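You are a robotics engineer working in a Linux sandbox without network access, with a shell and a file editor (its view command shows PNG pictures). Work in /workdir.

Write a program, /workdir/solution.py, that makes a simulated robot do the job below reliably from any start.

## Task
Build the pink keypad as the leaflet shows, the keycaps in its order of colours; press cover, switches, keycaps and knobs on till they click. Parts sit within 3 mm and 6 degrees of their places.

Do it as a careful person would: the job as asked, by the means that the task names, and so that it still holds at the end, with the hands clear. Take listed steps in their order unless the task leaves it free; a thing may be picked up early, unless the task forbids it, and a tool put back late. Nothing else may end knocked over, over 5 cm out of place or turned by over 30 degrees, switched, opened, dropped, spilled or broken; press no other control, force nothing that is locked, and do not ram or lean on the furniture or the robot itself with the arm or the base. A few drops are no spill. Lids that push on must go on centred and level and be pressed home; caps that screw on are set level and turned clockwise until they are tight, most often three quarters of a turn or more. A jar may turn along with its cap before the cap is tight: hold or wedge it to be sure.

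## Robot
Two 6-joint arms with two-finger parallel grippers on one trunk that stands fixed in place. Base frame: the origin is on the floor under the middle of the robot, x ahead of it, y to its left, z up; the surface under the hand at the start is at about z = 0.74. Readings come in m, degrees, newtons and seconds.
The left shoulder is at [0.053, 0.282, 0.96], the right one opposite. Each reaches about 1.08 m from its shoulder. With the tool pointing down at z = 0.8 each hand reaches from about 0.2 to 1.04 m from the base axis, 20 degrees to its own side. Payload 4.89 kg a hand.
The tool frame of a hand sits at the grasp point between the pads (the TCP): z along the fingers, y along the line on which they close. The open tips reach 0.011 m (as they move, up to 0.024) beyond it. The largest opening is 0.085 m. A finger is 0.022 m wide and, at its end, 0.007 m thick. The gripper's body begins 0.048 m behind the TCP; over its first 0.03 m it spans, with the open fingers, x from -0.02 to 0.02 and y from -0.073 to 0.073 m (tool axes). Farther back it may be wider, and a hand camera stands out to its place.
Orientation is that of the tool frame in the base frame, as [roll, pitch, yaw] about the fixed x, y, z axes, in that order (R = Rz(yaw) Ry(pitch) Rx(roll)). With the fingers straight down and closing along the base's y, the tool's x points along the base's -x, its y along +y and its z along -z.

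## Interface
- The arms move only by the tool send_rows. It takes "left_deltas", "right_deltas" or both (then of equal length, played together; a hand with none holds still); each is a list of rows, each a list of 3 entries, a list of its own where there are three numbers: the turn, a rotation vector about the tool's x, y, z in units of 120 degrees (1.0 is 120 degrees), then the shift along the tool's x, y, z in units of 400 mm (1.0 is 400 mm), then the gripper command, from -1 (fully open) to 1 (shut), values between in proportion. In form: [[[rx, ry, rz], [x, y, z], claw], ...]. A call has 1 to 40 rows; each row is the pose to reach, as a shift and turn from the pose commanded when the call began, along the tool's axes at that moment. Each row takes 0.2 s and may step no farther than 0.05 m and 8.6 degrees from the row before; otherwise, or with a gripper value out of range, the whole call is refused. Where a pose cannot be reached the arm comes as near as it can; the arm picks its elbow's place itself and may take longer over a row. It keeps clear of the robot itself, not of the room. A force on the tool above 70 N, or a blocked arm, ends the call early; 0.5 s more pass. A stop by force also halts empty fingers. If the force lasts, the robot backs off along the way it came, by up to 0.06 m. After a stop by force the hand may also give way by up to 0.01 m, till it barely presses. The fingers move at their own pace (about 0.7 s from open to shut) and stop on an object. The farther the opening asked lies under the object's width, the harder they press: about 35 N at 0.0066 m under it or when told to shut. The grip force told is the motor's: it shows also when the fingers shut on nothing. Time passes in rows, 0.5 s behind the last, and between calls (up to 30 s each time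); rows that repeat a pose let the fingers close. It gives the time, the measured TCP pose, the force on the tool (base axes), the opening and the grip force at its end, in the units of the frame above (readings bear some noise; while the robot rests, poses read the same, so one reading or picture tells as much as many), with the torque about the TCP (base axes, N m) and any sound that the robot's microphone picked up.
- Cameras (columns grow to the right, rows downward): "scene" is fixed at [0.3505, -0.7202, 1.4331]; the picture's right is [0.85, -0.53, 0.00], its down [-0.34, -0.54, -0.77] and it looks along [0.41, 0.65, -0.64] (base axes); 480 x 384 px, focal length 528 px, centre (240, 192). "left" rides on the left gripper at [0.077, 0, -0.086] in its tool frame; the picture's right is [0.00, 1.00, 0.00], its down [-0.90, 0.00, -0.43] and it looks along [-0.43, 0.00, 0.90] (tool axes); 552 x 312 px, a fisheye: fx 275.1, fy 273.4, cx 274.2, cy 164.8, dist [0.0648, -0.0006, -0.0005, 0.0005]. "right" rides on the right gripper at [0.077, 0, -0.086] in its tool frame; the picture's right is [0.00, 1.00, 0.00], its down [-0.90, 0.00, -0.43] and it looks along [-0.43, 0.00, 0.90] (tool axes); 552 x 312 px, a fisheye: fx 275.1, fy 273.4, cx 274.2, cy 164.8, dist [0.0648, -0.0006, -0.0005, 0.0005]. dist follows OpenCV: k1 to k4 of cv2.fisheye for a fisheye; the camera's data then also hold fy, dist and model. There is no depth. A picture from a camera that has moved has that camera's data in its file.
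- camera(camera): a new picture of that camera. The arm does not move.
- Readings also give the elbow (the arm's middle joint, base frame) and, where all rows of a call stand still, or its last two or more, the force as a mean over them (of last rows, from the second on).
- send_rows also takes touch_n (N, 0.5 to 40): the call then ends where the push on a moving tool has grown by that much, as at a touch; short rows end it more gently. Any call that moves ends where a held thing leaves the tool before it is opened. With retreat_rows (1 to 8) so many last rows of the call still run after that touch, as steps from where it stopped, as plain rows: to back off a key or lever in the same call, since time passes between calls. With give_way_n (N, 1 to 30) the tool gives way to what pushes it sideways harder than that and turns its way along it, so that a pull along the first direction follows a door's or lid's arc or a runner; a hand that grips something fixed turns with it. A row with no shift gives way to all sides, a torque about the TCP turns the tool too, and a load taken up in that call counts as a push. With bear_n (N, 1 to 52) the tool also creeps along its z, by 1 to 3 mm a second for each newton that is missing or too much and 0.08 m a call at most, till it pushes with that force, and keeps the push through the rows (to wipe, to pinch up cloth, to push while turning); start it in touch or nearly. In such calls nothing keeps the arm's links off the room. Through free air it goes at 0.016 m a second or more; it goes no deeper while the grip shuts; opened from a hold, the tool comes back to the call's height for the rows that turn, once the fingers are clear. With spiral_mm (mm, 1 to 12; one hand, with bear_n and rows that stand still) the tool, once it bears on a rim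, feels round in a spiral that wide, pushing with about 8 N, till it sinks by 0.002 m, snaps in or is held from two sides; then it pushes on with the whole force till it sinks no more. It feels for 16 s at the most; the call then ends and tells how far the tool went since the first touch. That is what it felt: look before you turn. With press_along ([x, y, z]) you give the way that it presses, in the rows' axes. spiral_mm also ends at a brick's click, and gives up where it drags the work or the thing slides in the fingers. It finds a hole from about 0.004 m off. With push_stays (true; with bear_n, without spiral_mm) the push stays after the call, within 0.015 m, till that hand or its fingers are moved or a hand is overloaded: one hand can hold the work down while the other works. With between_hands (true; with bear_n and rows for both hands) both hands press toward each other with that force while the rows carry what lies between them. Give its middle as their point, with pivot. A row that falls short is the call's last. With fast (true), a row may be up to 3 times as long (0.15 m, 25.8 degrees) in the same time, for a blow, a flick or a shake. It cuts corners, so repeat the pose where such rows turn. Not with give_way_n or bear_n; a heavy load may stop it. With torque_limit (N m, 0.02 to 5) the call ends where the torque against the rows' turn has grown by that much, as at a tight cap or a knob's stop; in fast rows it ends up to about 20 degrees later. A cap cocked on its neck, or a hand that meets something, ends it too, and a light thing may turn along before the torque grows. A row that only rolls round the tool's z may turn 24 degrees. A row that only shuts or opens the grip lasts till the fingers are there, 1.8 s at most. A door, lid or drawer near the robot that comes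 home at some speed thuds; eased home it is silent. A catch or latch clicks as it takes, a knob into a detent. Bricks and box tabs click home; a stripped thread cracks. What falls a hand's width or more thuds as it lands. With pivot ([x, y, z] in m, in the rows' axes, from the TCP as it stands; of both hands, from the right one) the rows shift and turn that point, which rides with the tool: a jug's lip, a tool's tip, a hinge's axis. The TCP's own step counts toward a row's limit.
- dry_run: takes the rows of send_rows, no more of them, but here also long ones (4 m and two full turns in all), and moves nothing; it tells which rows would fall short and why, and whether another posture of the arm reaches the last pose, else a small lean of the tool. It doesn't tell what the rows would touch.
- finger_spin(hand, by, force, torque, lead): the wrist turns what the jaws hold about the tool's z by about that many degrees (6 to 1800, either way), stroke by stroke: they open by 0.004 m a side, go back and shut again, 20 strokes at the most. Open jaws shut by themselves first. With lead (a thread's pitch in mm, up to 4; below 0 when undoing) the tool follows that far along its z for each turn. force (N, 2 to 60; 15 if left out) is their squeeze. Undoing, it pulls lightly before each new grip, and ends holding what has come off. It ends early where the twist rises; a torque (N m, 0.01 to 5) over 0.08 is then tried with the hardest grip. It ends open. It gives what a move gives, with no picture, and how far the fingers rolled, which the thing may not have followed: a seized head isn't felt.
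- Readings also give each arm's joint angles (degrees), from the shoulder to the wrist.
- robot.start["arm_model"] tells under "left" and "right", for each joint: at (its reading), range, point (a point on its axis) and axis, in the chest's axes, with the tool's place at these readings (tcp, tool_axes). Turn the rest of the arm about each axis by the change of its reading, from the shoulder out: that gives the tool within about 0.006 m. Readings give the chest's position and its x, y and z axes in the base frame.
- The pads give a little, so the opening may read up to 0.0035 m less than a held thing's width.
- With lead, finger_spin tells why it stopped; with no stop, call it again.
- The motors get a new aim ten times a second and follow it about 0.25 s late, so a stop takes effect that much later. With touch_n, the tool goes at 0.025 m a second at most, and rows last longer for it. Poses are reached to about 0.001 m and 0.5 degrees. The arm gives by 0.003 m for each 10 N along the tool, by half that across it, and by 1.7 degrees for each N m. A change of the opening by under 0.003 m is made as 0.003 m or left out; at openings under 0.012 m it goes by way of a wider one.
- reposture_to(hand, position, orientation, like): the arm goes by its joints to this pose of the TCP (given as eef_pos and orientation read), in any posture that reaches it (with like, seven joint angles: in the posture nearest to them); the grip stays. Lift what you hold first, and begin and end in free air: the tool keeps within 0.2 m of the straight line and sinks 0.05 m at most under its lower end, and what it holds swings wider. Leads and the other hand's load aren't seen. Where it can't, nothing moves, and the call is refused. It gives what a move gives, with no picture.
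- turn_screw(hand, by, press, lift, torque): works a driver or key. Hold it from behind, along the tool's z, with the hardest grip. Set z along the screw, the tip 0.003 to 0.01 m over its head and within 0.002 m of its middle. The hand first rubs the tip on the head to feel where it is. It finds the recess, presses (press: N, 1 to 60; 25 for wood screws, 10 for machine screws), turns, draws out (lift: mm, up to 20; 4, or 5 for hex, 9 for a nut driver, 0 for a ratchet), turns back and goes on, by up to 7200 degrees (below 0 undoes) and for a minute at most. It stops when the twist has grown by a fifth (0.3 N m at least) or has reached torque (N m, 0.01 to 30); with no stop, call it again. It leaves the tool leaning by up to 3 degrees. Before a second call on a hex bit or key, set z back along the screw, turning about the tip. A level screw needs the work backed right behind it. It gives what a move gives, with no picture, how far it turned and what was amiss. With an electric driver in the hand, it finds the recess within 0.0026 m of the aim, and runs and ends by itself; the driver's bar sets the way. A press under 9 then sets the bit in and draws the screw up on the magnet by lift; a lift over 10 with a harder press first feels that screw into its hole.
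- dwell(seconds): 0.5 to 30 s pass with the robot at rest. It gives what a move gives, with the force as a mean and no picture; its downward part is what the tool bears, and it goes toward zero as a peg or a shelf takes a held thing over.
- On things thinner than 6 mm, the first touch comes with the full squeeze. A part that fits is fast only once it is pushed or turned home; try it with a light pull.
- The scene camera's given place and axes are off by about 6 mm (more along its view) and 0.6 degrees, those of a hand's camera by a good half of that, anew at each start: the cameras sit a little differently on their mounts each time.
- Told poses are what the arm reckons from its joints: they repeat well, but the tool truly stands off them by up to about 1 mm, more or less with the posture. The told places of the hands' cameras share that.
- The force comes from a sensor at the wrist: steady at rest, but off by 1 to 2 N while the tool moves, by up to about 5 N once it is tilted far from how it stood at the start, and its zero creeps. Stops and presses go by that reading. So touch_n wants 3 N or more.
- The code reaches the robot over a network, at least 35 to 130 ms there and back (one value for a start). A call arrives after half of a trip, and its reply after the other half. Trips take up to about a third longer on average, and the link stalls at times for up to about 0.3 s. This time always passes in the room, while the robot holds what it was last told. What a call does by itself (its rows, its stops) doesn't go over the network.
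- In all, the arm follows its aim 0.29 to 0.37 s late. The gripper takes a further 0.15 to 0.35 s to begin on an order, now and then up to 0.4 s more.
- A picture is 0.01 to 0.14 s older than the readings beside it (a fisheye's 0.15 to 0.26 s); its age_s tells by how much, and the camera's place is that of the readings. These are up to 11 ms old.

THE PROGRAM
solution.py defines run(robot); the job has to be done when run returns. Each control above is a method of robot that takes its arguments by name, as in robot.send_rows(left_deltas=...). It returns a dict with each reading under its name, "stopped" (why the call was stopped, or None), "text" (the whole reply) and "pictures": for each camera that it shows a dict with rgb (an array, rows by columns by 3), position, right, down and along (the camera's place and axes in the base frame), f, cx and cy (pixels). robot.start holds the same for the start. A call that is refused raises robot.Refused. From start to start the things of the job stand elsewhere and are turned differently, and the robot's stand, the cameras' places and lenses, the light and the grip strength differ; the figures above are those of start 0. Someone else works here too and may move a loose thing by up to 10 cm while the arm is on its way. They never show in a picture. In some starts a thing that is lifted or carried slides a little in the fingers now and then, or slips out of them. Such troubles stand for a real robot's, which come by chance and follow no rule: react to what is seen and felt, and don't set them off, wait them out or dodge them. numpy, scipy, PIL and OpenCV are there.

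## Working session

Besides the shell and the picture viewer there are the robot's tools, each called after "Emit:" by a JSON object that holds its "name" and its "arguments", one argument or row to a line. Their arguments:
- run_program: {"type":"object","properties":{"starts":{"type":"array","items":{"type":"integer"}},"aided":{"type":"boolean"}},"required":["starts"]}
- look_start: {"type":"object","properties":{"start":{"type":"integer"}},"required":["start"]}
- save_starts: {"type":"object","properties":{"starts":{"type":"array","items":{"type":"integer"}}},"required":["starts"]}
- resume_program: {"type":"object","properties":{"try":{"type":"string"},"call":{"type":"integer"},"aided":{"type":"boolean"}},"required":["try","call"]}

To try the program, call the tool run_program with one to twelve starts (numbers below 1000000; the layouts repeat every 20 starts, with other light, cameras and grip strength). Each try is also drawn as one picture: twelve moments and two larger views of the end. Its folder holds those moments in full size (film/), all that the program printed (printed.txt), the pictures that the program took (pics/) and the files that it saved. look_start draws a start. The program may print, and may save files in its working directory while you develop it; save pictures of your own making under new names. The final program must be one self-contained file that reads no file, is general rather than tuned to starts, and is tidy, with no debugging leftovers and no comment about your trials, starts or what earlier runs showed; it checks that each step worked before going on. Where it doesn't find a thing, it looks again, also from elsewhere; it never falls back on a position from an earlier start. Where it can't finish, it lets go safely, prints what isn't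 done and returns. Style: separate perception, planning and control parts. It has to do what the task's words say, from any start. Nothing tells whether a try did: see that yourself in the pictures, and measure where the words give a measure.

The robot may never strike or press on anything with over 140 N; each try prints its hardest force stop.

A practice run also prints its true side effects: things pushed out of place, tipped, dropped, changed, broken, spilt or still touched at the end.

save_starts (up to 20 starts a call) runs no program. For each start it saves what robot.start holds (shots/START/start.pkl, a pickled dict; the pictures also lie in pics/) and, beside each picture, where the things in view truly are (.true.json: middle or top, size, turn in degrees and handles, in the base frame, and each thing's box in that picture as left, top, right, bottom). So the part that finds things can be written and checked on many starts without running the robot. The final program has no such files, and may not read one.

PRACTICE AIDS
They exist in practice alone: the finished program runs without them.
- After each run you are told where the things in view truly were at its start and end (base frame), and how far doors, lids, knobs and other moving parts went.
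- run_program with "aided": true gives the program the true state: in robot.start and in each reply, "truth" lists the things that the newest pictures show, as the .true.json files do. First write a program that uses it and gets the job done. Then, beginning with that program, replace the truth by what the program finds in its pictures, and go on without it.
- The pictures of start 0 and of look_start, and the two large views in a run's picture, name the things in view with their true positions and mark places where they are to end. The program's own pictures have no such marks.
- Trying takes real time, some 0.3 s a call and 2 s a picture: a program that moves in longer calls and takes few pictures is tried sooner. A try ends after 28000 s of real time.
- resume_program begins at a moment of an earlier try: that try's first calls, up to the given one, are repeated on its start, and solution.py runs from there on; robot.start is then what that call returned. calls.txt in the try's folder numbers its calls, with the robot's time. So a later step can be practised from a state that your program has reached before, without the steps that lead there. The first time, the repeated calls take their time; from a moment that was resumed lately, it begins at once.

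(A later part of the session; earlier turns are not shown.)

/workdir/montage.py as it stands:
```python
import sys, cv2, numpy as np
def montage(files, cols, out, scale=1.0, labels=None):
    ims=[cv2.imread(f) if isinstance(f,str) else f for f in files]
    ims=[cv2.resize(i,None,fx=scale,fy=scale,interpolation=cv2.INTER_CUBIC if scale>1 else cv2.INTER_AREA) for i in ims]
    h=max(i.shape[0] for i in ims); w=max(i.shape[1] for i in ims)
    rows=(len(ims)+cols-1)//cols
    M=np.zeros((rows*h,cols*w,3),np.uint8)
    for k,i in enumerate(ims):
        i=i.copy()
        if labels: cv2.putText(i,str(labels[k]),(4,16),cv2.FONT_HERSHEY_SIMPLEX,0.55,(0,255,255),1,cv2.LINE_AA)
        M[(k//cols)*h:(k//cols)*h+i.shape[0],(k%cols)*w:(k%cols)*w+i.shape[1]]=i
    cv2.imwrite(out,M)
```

View /workdir/viz/a.png

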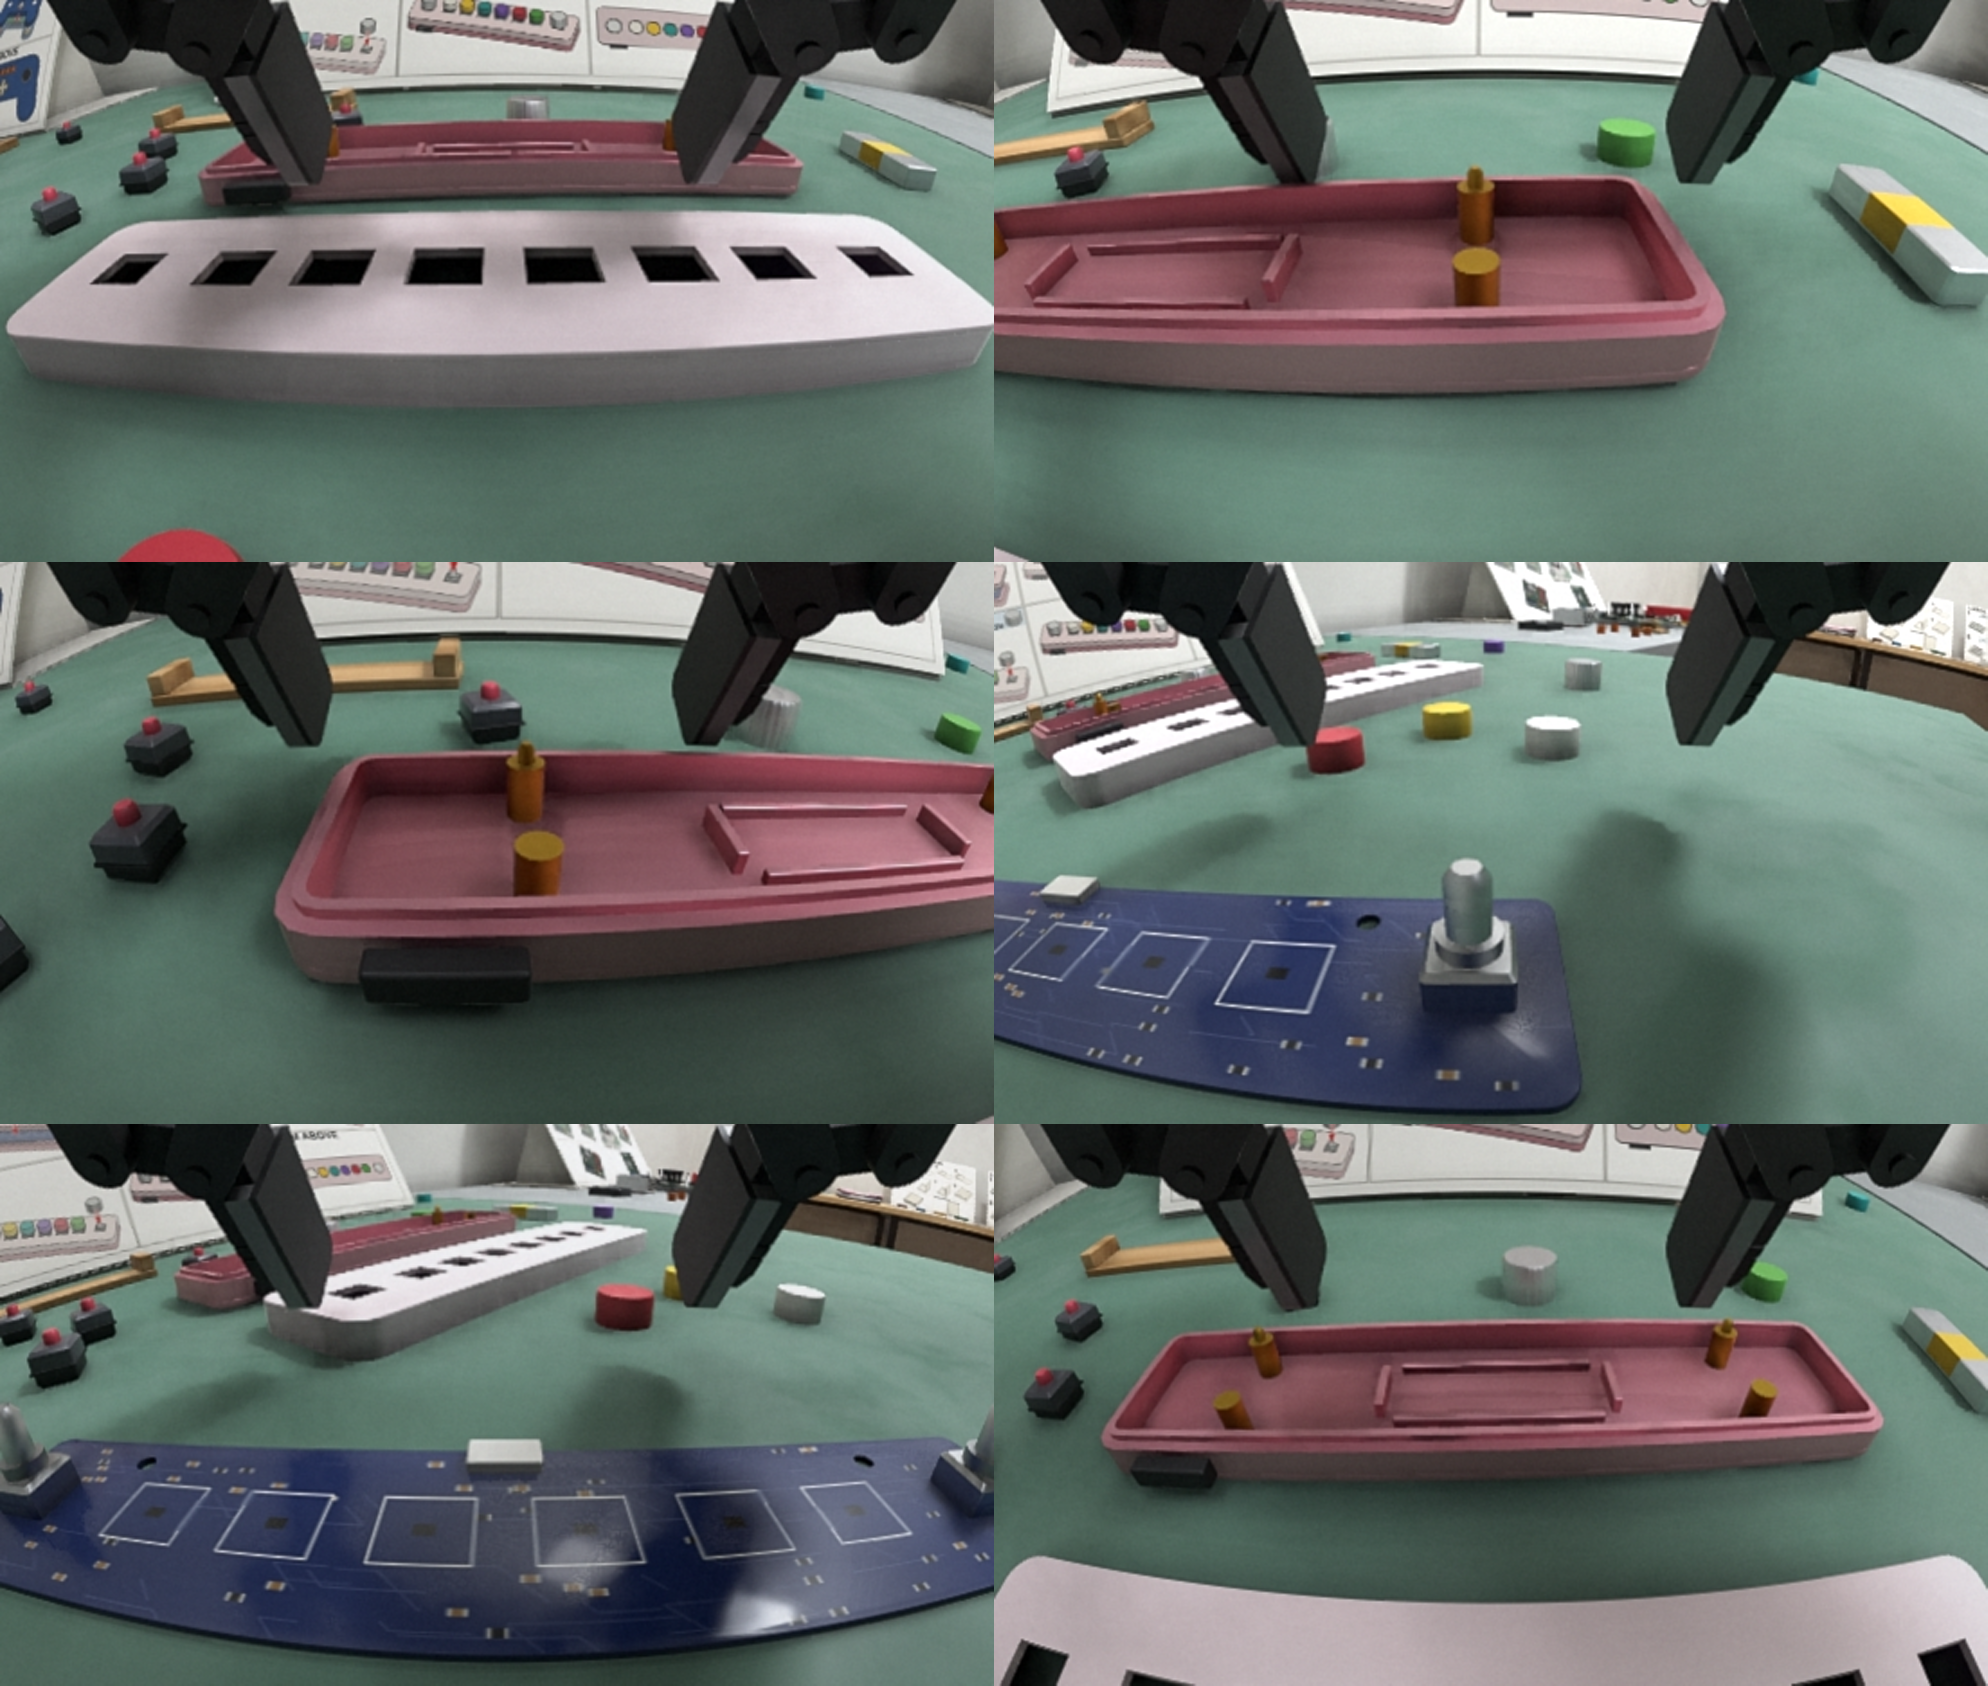

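View /workdir/viz/b.png

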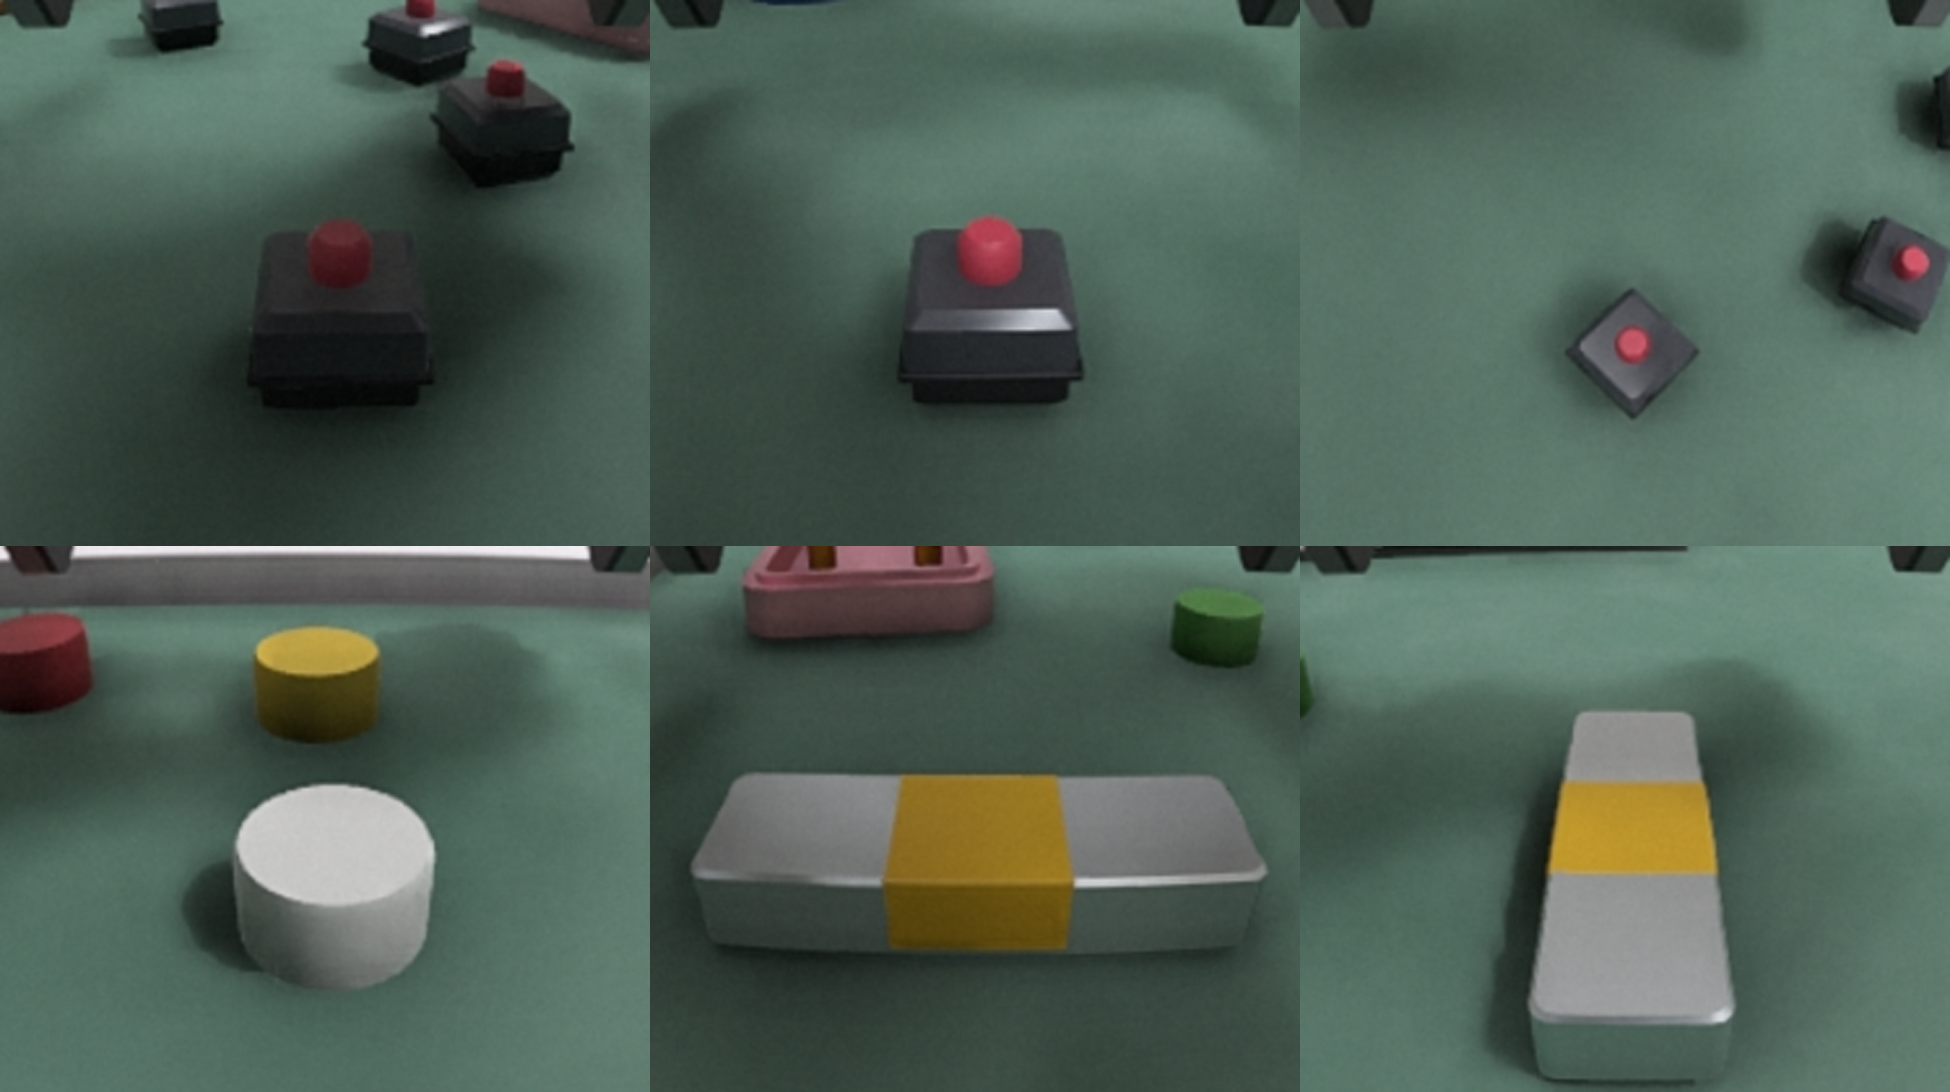

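```bash
cd /workdir; cat > dev/geo.py <<'E'
import numpy as np, cv2, pickle
from scipy.spatial.transform import Rotation as Rot
from scipy.optimize import least_squares
from scipy.ndimage import map_coordinates
def T(p=(0,0,0),R=None):
    M=np.eye(4); M[:3,3]=p
    if R is not None: M[:3,:3]=R
    return M
def exp6(v): return T(v[:3],Rot.from_rotvec(v[3:]).as_matrix())
def ap(M,P): return np.asarray(P)@M[:3,:3].T+M[:3,3]
def rz(d): return Rot.from_euler('z',d,degrees=True).as_matrix()
class View:
    def __init__(s,pic):
        s.pic=pic; s.rgb=pic['rgb']; s.im=cv2.GaussianBlur(s.rgb.astype(np.float32),(0,0),0.6)
        R=np.array([pic['right'],pic['down'],pic['along']]).T
        U,_,V=np.linalg.svd(R); s.told=T(pic['position'],U@V); s.M=s.told.copy()
    def pc(s,Q):
        p=s.pic; r=np.hypot(Q[...,0],Q[...,1])+1e-12; th=np.arctan2(r,Q[...,2]); t2=th*th; k=p['dist']
        d=th*(1+t2*(k[0]+t2*(k[1]+t2*(k[2]+t2*k[3]))))/r
        return np.stack([p['cx']+p['f']*d*Q[...,0],p['cy']+p['fy']*d*Q[...,1]],-1)
    def proj(s,P,M=None):
        M=s.M if M is None else M
        return s.pc((P-M[:3,3])@M[:3,:3])
    def ray(s,uv):
        p=s.pic; uv=np.asarray(uv,float); x=(uv[...,0]-p['cx'])/p['f']; y=(uv[...,1]-p['cy'])/p['fy']; d=np.hypot(x,y)+1e-12; th=d.copy(); k=p['dist']
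        for _ in range(8):
            t2=th*th; th=d/(1+t2*(k[0]+t2*(k[1]+t2*(k[2]+t2*k[3]))))
        return np.stack([np.sin(th)*x/d,np.sin(th)*y/d,np.cos(th)],-1)@s.M[:3,:3].T
    def hit(s,uv,z):
        d=s.ray(uv); return s.M[:3,3]+d*((z-s.M[2,3])/d[...,2])[...,None]
    def ortho(s,M,xr,yr,res):
        X,Y=np.meshgrid(np.arange(*xr,res),np.arange(*yr,res)); P=ap(M,np.stack([X,Y,0*X],-1)); uv=s.proj(P).astype(np.float32)
        return cv2.remap(s.rgb,uv[...,0],uv[...,1],cv2.INTER_CUBIC)
    def edges(s,P,Tn,rad):
        uv=s.proj(P); t=s.proj(P+1e-4*Tn)-uv; t/=np.linalg.norm(t,axis=1)[:,None]+1e-12; n=np.stack([t[:,1],-t[:,0]],1)
        ss=np.arange(-rad-1,rad+1.01,.25); G=(uv[:,None]+ss[None,:,None]*n[:,None]).astype(np.float32)
        pr=sum(cv2.remap(s.im,G[...,0]+o*t[:,None,0].astype(np.float32),G[...,1]+o*t[:,None,1].astype(np.float32),cv2.INTER_CUBIC) for o in(-1,0,1))/3
        g=np.linalg.norm(pr[:,4:]-pr[:,:-4],axis=2); sm=ss[2:-2]
        k=np.argmax(g[:,1:-1],1)+1; i=np.arange(len(P)); a,b,c=g[i,k-1],g[i,k],g[i,k+1]
        off=sm[k]+.25*np.clip(.5*(a-c)/(a-2*b+c-1e-9),-1,1)
        h,w=s.rgb.shape[:2]
        ok=(b>=a)&(b>=c)&(uv[:,0]>3)&(uv[:,0]<w-4)&(uv[:,1]>3)&(uv[:,1]<h-4)
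        return uv+off[:,None]*n,n,b,ok
def seg(a,b,n,m=.08):
    a,b=np.array(a,float),np.array(b,float); t=np.linspace(m,1-m,n)[:,None]
    return a+(b-a)*t,np.tile((b-a)/np.linalg.norm(b-a),(n,1))
def rect(cx,cy,hx,hy,z,nx,ny,r=0,m=.08):
    return cat([seg((cx-hx+r,cy-hy,z),(cx+hx-r,cy-hy,z),nx,m),seg((cx+hx,cy-hy+r,z),(cx+hx,cy+hy-r,z),ny,m),seg((cx+hx-r,cy+hy,z),(cx-hx+r,cy+hy,z),nx,m),seg((cx-hx,cy+hy-r,z),(cx-hx,cy-hy+r,z),ny,m)])
def circ(cx,cy,r,z,n):
    a=np.linspace(0,2*np.pi,n,endpoint=False)
    return np.stack([cx+r*np.cos(a),cy+r*np.sin(a),z+0*a],1),np.stack([-np.sin(a),np.cos(a),0*a],1)
def cat(l): return tuple(np.concatenate(x) for x in zip(*l))
def overlay(v,P,sc=3,pts=None):
    im=cv2.resize(v.rgb[:,:,::-1],None,fx=sc,fy=sc,interpolation=cv2.INTER_CUBIC)
    for u in v.proj(P): cv2.circle(im,tuple(np.round(((u+.5)*sc-.5)*8).astype(int).clip(-9999*8,9999*8)),6,(0,0,255),-1,cv2.LINE_AA,3)
    if pts is not None:
        for u in pts: cv2.circle(im,tuple(np.round(((u+.5)*sc-.5)*8).astype(int)),6,(255,255,0),-1,cv2.LINE_AA,3)
    return im
E
cat > dev/g1.py <<'E'
import sys; sys.path[:0]=['dev','.']
from geo import *
from montage import montage
S=pickle.load(open('runs/003_start0/e2.pkl','rb'))
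V=[View(s[1]) for s in S]
for s,v in list(zip(S,V))[:3]:
    print((np.linalg.inv(T(*s[2]))@v.told).round(4)[:3])
mm=1e-3
def cover(g):
    L,W,h,pitch,e,h2=g
    return cat([rect(0,0,L,W,0,30,8,.007,.02)]+[rect((i-2.5)*pitch,0,h,h,0,4,4,0,.2) for i in range(6)]+[rect(k*e,0,h2,h2,0,4,4,0,.2) for k in(-1,1)])
g0=np.array([104,26,7,22,87,7])*mm
M0=T((.62,-.1,.751),rz(-90))
ims=[V[i].ortho(M0,(-.11,.11),(-.032,.032),.00025)[:,:,::-1] for i in range(11)]
montage(ims,2,'viz/a.png')
E
python3 dev/g1.py
```

```text
[[ 1.400e-03 -9.030e-01 -4.297e-01  7.610e-02]
 [ 1.000e+00  4.000e-04  2.300e-03 -3.000e-04]
 [-1.900e-03 -4.297e-01  9.030e-01 -8.590e-02]]
[[ 1.900e-03 -9.029e-01 -4.299e-01  7.610e-02]
 [ 1.000e+00  1.200e-03  1.900e-03 -2.000e-04]
 [-1.200e-03 -4.299e-01  9.029e-01 -8.620e-02]]
[[ 1.200e-03 -9.028e-01 -4.300e-01  7.650e-02]
 [ 1.000e+00  2.000e-04  2.400e-03 -4.000e-04]
 [-2.000e-03 -4.300e-01  9.028e-01 -8.560e-02]]
```

View /workdir/viz/a.png

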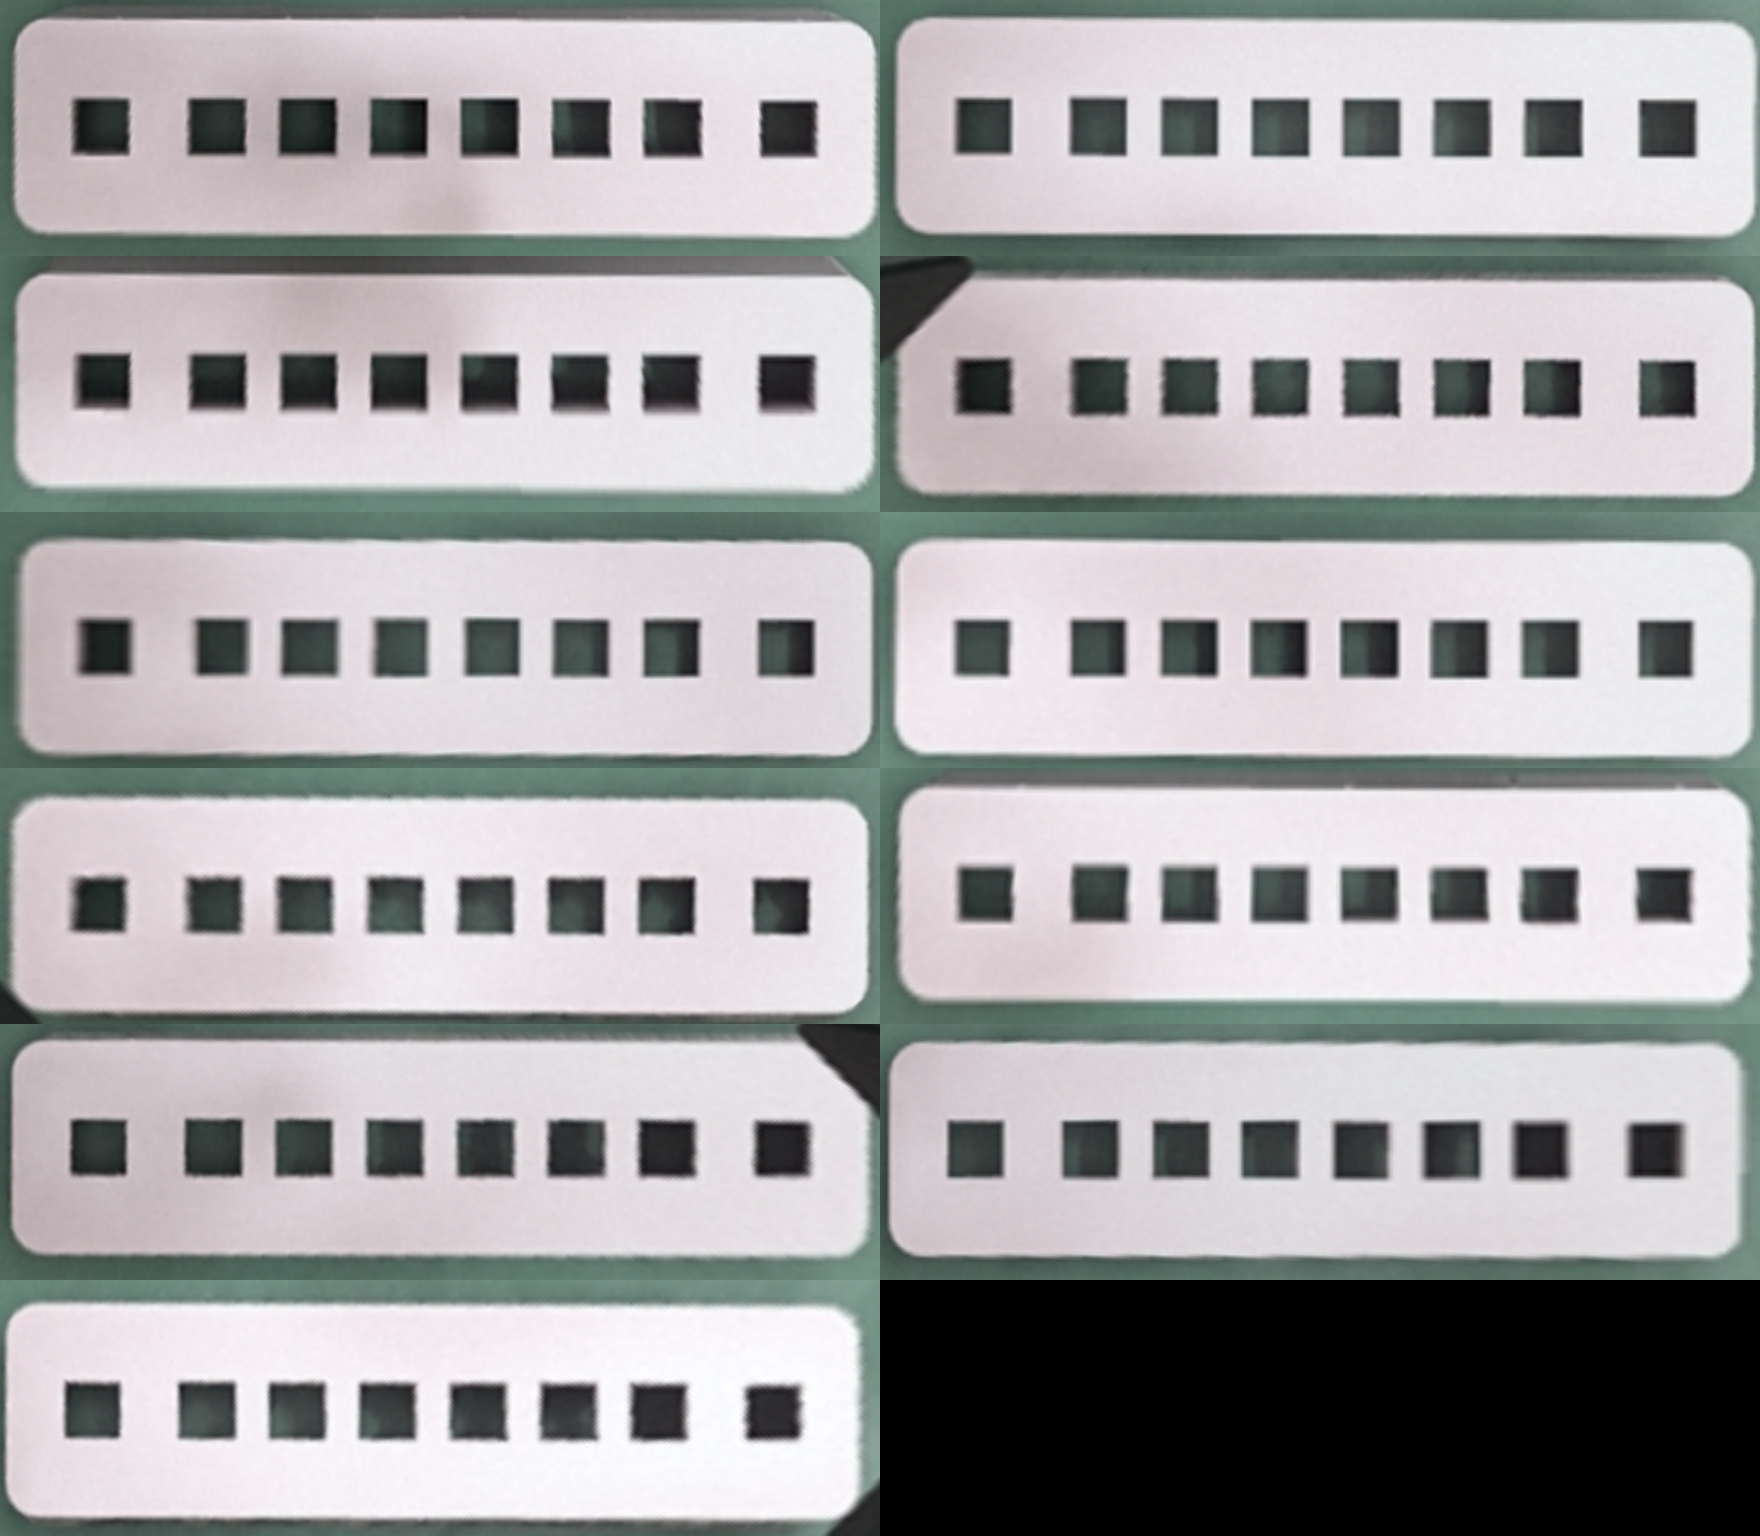

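```bash
cd /workdir; cat > dev/g1.py <<'E'
import sys; sys.path[:0]=['dev','.']
from geo import *
from montage import montage
np.set_printoptions(suppress=True,linewidth=200,precision=3)
S=pickle.load(open('runs/003_start0/e2.pkl','rb'))
V=[View(s[1]) for s in S]
X=np.array([np.linalg.inv(T(*s[2]))@v.told for s,v in zip(S,V)])
print('cam in tool',X[:,:3,3].mean(0)*1e3,X[:,:3,3].std(0)*1e3); rr=Rot.from_matrix(X[:,:3,:3]); print(rr.mean().as_matrix().round(5),np.degrees((rr*rr.mean().inv()).as_rotvec()).std(0))
mm=1e-3
def cover(g):
    L,W,h,pitch,e,h2=g*mm
    return cat([rect(0,0,L,W,0,30,8,.008,.02)]+[rect((i-2.5)*pitch,0,h,h,0,4,4,0,.2) for i in range(6)]+[rect(k*e,0,h2,h2,0,4,4,0,.2) for k in(-1,1)])
g=np.array([104,26,7,22,83,7.])
M0=T((.62,-.1,.751),rz(-90))
def sc(x): return np.r_[x[:3]*mm,np.radians(x[3:])]
idx=list(range(12))
def far(v,M,g):  # drop edges where the hole's wall shows
    P,Tn=cover(g); P=ap(M,P); Tn=Tn@M[:3,:3].T
    return P,Tn
x=np.zeros(12); x[2]=5
def poses(x): return exp6(sc(x[:6])), M0@exp6(sc(x[6:12]))
for it,rad in enumerate([6,5,4,3,2,1.5,1.5,1.5]):
    C,M=poses(x); obs=[]
    for i in idx:
        v=V[i]; v.M=v.told@C; P,Tn=far(v,M,g); q,n,b,ok=v.edges(P,Tn,rad); ok&=b>20; obs.append((q,n,ok))
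    def res(y):
        C,M=poses(y); gg=y[12:18].copy() if it>3 else g
        P=ap(M,cover(gg)[0])
        return np.concatenate([(((V[i].proj(P,V[i].told@C)-q)*n).sum(1))[ok] for i,(q,n,ok) in zip(idx,obs)]+[[(y[12]-104)*.1]])
    r=least_squares(res,np.r_[x,g],loss='cauchy',f_scale=max(.3,rad/5)); x=r.x[:12]
    if it>3: g=r.x[12:]
    print(it,x,g,np.median(abs(r.fun)))
C,M=poses(x)
for i,(q,n,ok) in zip(idx,obs):
    v=V[i]; P0=cover(g)[0]
    def res(y): return (((v.proj(ap(T(y[:3]*mm)@M@exp6(sc(np.r_[0,0,0,y[3:]])),P0))-q)*n).sum(1))[ok]
    r=least_squares(res,np.zeros(6),loss='cauchy',f_scale=.3)
    r2=least_squares(lambda y:res(np.r_[y[:3],0,0,y[3]]),np.zeros(4),loss='cauchy',f_scale=.3)
    print(i,r.x,np.median(abs(r.fun)).round(3),r2.x,np.median(abs(r2.fun)).round(3))
pickle.dump((C,M),open('dev/cal0.pkl','wb'))
E
python3 dev/g1.py
```

```text
cam in tool [ 76.52   -0.086 -85.787] [0.464 0.442 0.191]
[[ 0.001 -0.903 -0.43 ]
 [ 1.     0.     0.001]
 [-0.001 -0.43   0.903]] [0.053 0.055 0.031]
0 [ 0.744  0.049  6.181 -0.26   0.112  0.042 -0.096  0.674  0.004  0.199  0.001  0.157] [104.  26.   7.  22.  83.   7.] 0.22334030213308254
1 [ 0.753  0.036  6.202 -0.261  0.111  0.044 -0.103  0.671  0.003  0.207  0.002  0.155] [104.  26.   7.  22.  83.   7.] 0.22107667650716312
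2 [ 0.742  0.037  6.209 -0.261  0.114  0.043 -0.105  0.671  0.001  0.205 -0.001  0.155] [104.  26.   7.  22.  83.   7.] 0.2224094573902903
3 [ 0.751  0.038  6.217 -0.26   0.112  0.043 -0.11   0.669  0.002  0.201 -0.003  0.154] [104.  26.   7.  22.  83.   7.] 0.22187939012893926
4 [ 0.82   0.139  6.646 -0.24   0.09   0.048 -0.113  0.689  0.055  0.084 -0.     0.143] [103.698  26.001   6.856  21.937  82.758   6.704] 0.17097785115242875
5 [ 0.842  0.147  6.607 -0.238  0.084  0.057 -0.117  0.69   0.056  0.094  0.003  0.13 ] [103.717  26.004   6.855  21.942  82.782   6.701] 0.17135692563673433
6 [ 0.841  0.142  6.619 -0.239  0.084  0.052 -0.118  0.69   0.053  0.095 -0.001  0.136] [103.71   26.002   6.856  21.941  82.776   6.698] 0.17293345007690175
7 [ 0.841  0.143  6.63  -0.239  0.084  0.053 -0.119  0.691  0.053  0.093 -0.     0.134] [103.703  26.001   6.855  21.94   82.776   6.698] 0.17237729610803626
0 [ 0.079  0.03  -0.134 -0.105 -0.009  0.024] 0.113 [ 0.083  0.025 -0.144  0.027] 0.107
1 [ 0.068 -0.314 -0.276 -1.076  0.182  0.041] 0.104 [ 0.037 -0.26  -0.304  0.034] 0.132
2 [ 0.077  0.112 -0.082  0.075 -0.049 -0.008] 0.132 [ 0.057  0.089 -0.069  0.039] 0.138
3 [ 0.003  0.108 -0.043  0.181  0.231  0.051] 0.075 [-0.033  0.156  0.083 -0.026] 0.094
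4 [-0.08  -0.202 -0.16   0.019  0.178 -0.031] 0.153 [-0.082 -0.204 -0.007 -0.034] 0.16
5 [ 0.167  0.039  0.201 -1.292  0.125 -0.016] 0.123 [ 0.138  0.09   0.235 -0.02 ] 0.129
6 [ 0.02  -0.255  0.226 -0.149  0.211 -0.017] 0.099 [ 0.047 -0.234  0.316  0.05 ] 0.105
7 [ 0.236  0.069 -0.068 -0.559  0.081 -0.009] 0.129 [ 0.284  0.1   -0.181 -0.038] 0.146
8 [-0.213  0.069  0.058 -0.14  -0.174 -0.033] 0.08 [-0.235  0.03   0.113  0.023] 0.089
9 [-0.115 -0.197 -0.046 -0.322  0.009 -0.048] 0.148 [-0.125 -0.198 -0.046 -0.045] 0.148
10 [ 0.146  0.124 -0.017 -0.294 -0.18   0.041] 0.08 [ 0.185  0.105  0.128 -0.021] 0.088
11 [ 0.014  0.042  0.028  0.107 -0.017  0.006] 0.197 [-0.047  0.021  0.051  0.033] 0.197
```

```bash
cd /workdir; cat > dev/g2.py <<'E'
import sys; sys.path[:0]=['dev','.']
from geo import *
import re
np.set_printoptions(suppress=True,linewidth=200,precision=2)
S=pickle.load(open('runs/003_start0/e2.pkl','rb'))
V=[View(s[1]) for s in S]
L=[l for l in open('runs/003_start0/printed.txt')]
for s,v,l in list(zip(S,V,L))[:38:2]:
    p,R=s[2]
    d=v.told[:3,3]-(p+R@np.array([.0768,0,-.0858]))
    cmd=np.array([float(a) for a in re.search(r'\[(.*?)\]',l).group(1).split()])
    print(s[0],d*1e3,R.T@d*1e3,'err',(p-cmd)*1e3,Rot.from_matrix(R).as_euler('xyz',degrees=True))
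E
python3 dev/g2.py
```

```text
cover [ 0.7  -0.25  0.07] [-0.7  -0.25 -0.07] err [-0.1  0.1  0. ] [ 179.7    0.2 -180. ]
cover [ 0.32 -0.42 -0.14] [-0.25 -0.42  0.24] err [-0.6  0.6  0.2] [-180.    19.9 -179.9]
cover [ 0.62 -0.35 -0.17] [ 0.35 -0.61  0.17] err [ 0.1 -0.2  0. ] [-179.9    0.1  -89.9]
cover [ 0.78 -0.01  0.2 ] [ 0.56 -0.55 -0.2 ] err [-0.1 -0.7 -0.2] [179.9   0.  -45.1]
cover [ 0.39 -0.11  0.17] [-0.35  0.2  -0.17] err [ 0.2  0.2 -0.4] [180.   -0.1 135.1]
cover [ 0.92 -0.1  -0.  ] [0.58 0.72 0.01] err [ 0.1 -0.4  0. ] [179.8  -0.3  45. ]
case [ 1.2  -0.08  0.03] [-1.2  -0.08 -0.04] err [ 0.2  0.  -0.3] [-179.9   -0.2  179.9]
case [ 0.49 -0.07 -0.19] [-0.36 -0.07  0.38] err [-0.4  0.4 -0.5] [-179.9   24.9 -179.9]
case [ 0.91 -0.44  0.  ] [ 1.01 -0.07 -0.  ] err [ 0.4 -0.3  0.3] [179.8   0.  -30.1]
case [ 0.62 -0.01  0.1 ] [-0.22  0.58 -0.1 ] err [-0.4  0.1 -0.3] [179.8   0.  109.9]
case [ 0.63 -0.24  0.37] [-0.5   0.51 -0.29] err [ 0.2  0.3 -0.1] [180.   10.4 110. ]
caseend [ 0.57  0.22 -0.01] [-0.49  0.22  0.3 ] err [ 0.4 -0.7  0.5] [-179.9   30.1 -179.7]
board [ 0.59 -0.31 -0.16] [-0.6   0.31 -0.11] err [-0.2 -0.6  0.1] [-179.8  -24.9  124.8]
board [ 0.8  -0.28 -0.03] [-0.8  -0.28  0.03] err [ 0.5 -0.5 -0.7] [179.9   0.2 179.9]
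board [ 0.52 -0.25  0.03] [ 0.5  -0.28 -0.03] err [ 0.2 -0.3 -0.4] [-179.9    0.1  -55.3]
enc [ 0.73 -0.07 -0.13] [-0.29  0.56  0.39] err [ 0.5 -0.6  0.4] [179.9  37.9 124.7]
sw [ 0.38  0.25 -0.03] [-0.09  0.43  0.11] err [ 0.6  0.1 -0.4] [179.8  38.2 140.8]
sw [ 0.45 -0.24 -0.13] [-0.42 -0.29  0.13] err [0.5 0.3 0.1] [ 179.8    0.2 -174. ]
bat [ 0.73 -0.17 -0.22] [ 0.24 -0.74  0.1 ] err [ 0.3  0.3 -0.5] [-179.6   37.9  -92.9]
```

```bash
cd /workdir; cat > dev/g3.py <<'E'
import sys; sys.path[:0]=['dev','.']
from geo import *
from montage import montage
np.set_printoptions(suppress=True,linewidth=200,precision=2)
S=pickle.load(open('runs/003_start0/e2.pkl','rb'))
V=[View(s[1]) for s in S]
C,Mc=pickle.load(open('dev/cal0.pkl','rb'))
for v in V: v.M=v.told@C
mm=1e-3
def grid(im,xr,yr,res,st=.005):
    im=im[:,:,::-1].copy()
    for x in np.arange(np.ceil(xr[0]/st)*st,xr[1],st):
        for y in np.arange(np.ceil(yr[0]/st)*st,yr[1],st):
            cv2.circle(im,(int(round((x-xr[0])/res)),int(round((y-yr[0])/res))),1 if abs(x*100-round(x*100))>.1 or abs(y*100-round(y*100))>.1 else 2,(0,255,255),-1)
    return im
if __name__=='__main__':
    ims=[]
    xr,yr=(-.11,.11),(-.035,.03)
    for i,z in ((13,.756),(12,.756),(16,.756),(14,.756),(12,.744)):
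        M=T((.7065,-.101,z),rz(-88)); ims.append(grid(V[i].ortho(M,xr,yr,.000125),xr,yr,.000125))
    montage(ims[:4],1,'viz/a.png')
E
python3 dev/g3.py
```

```text
(no output)
```

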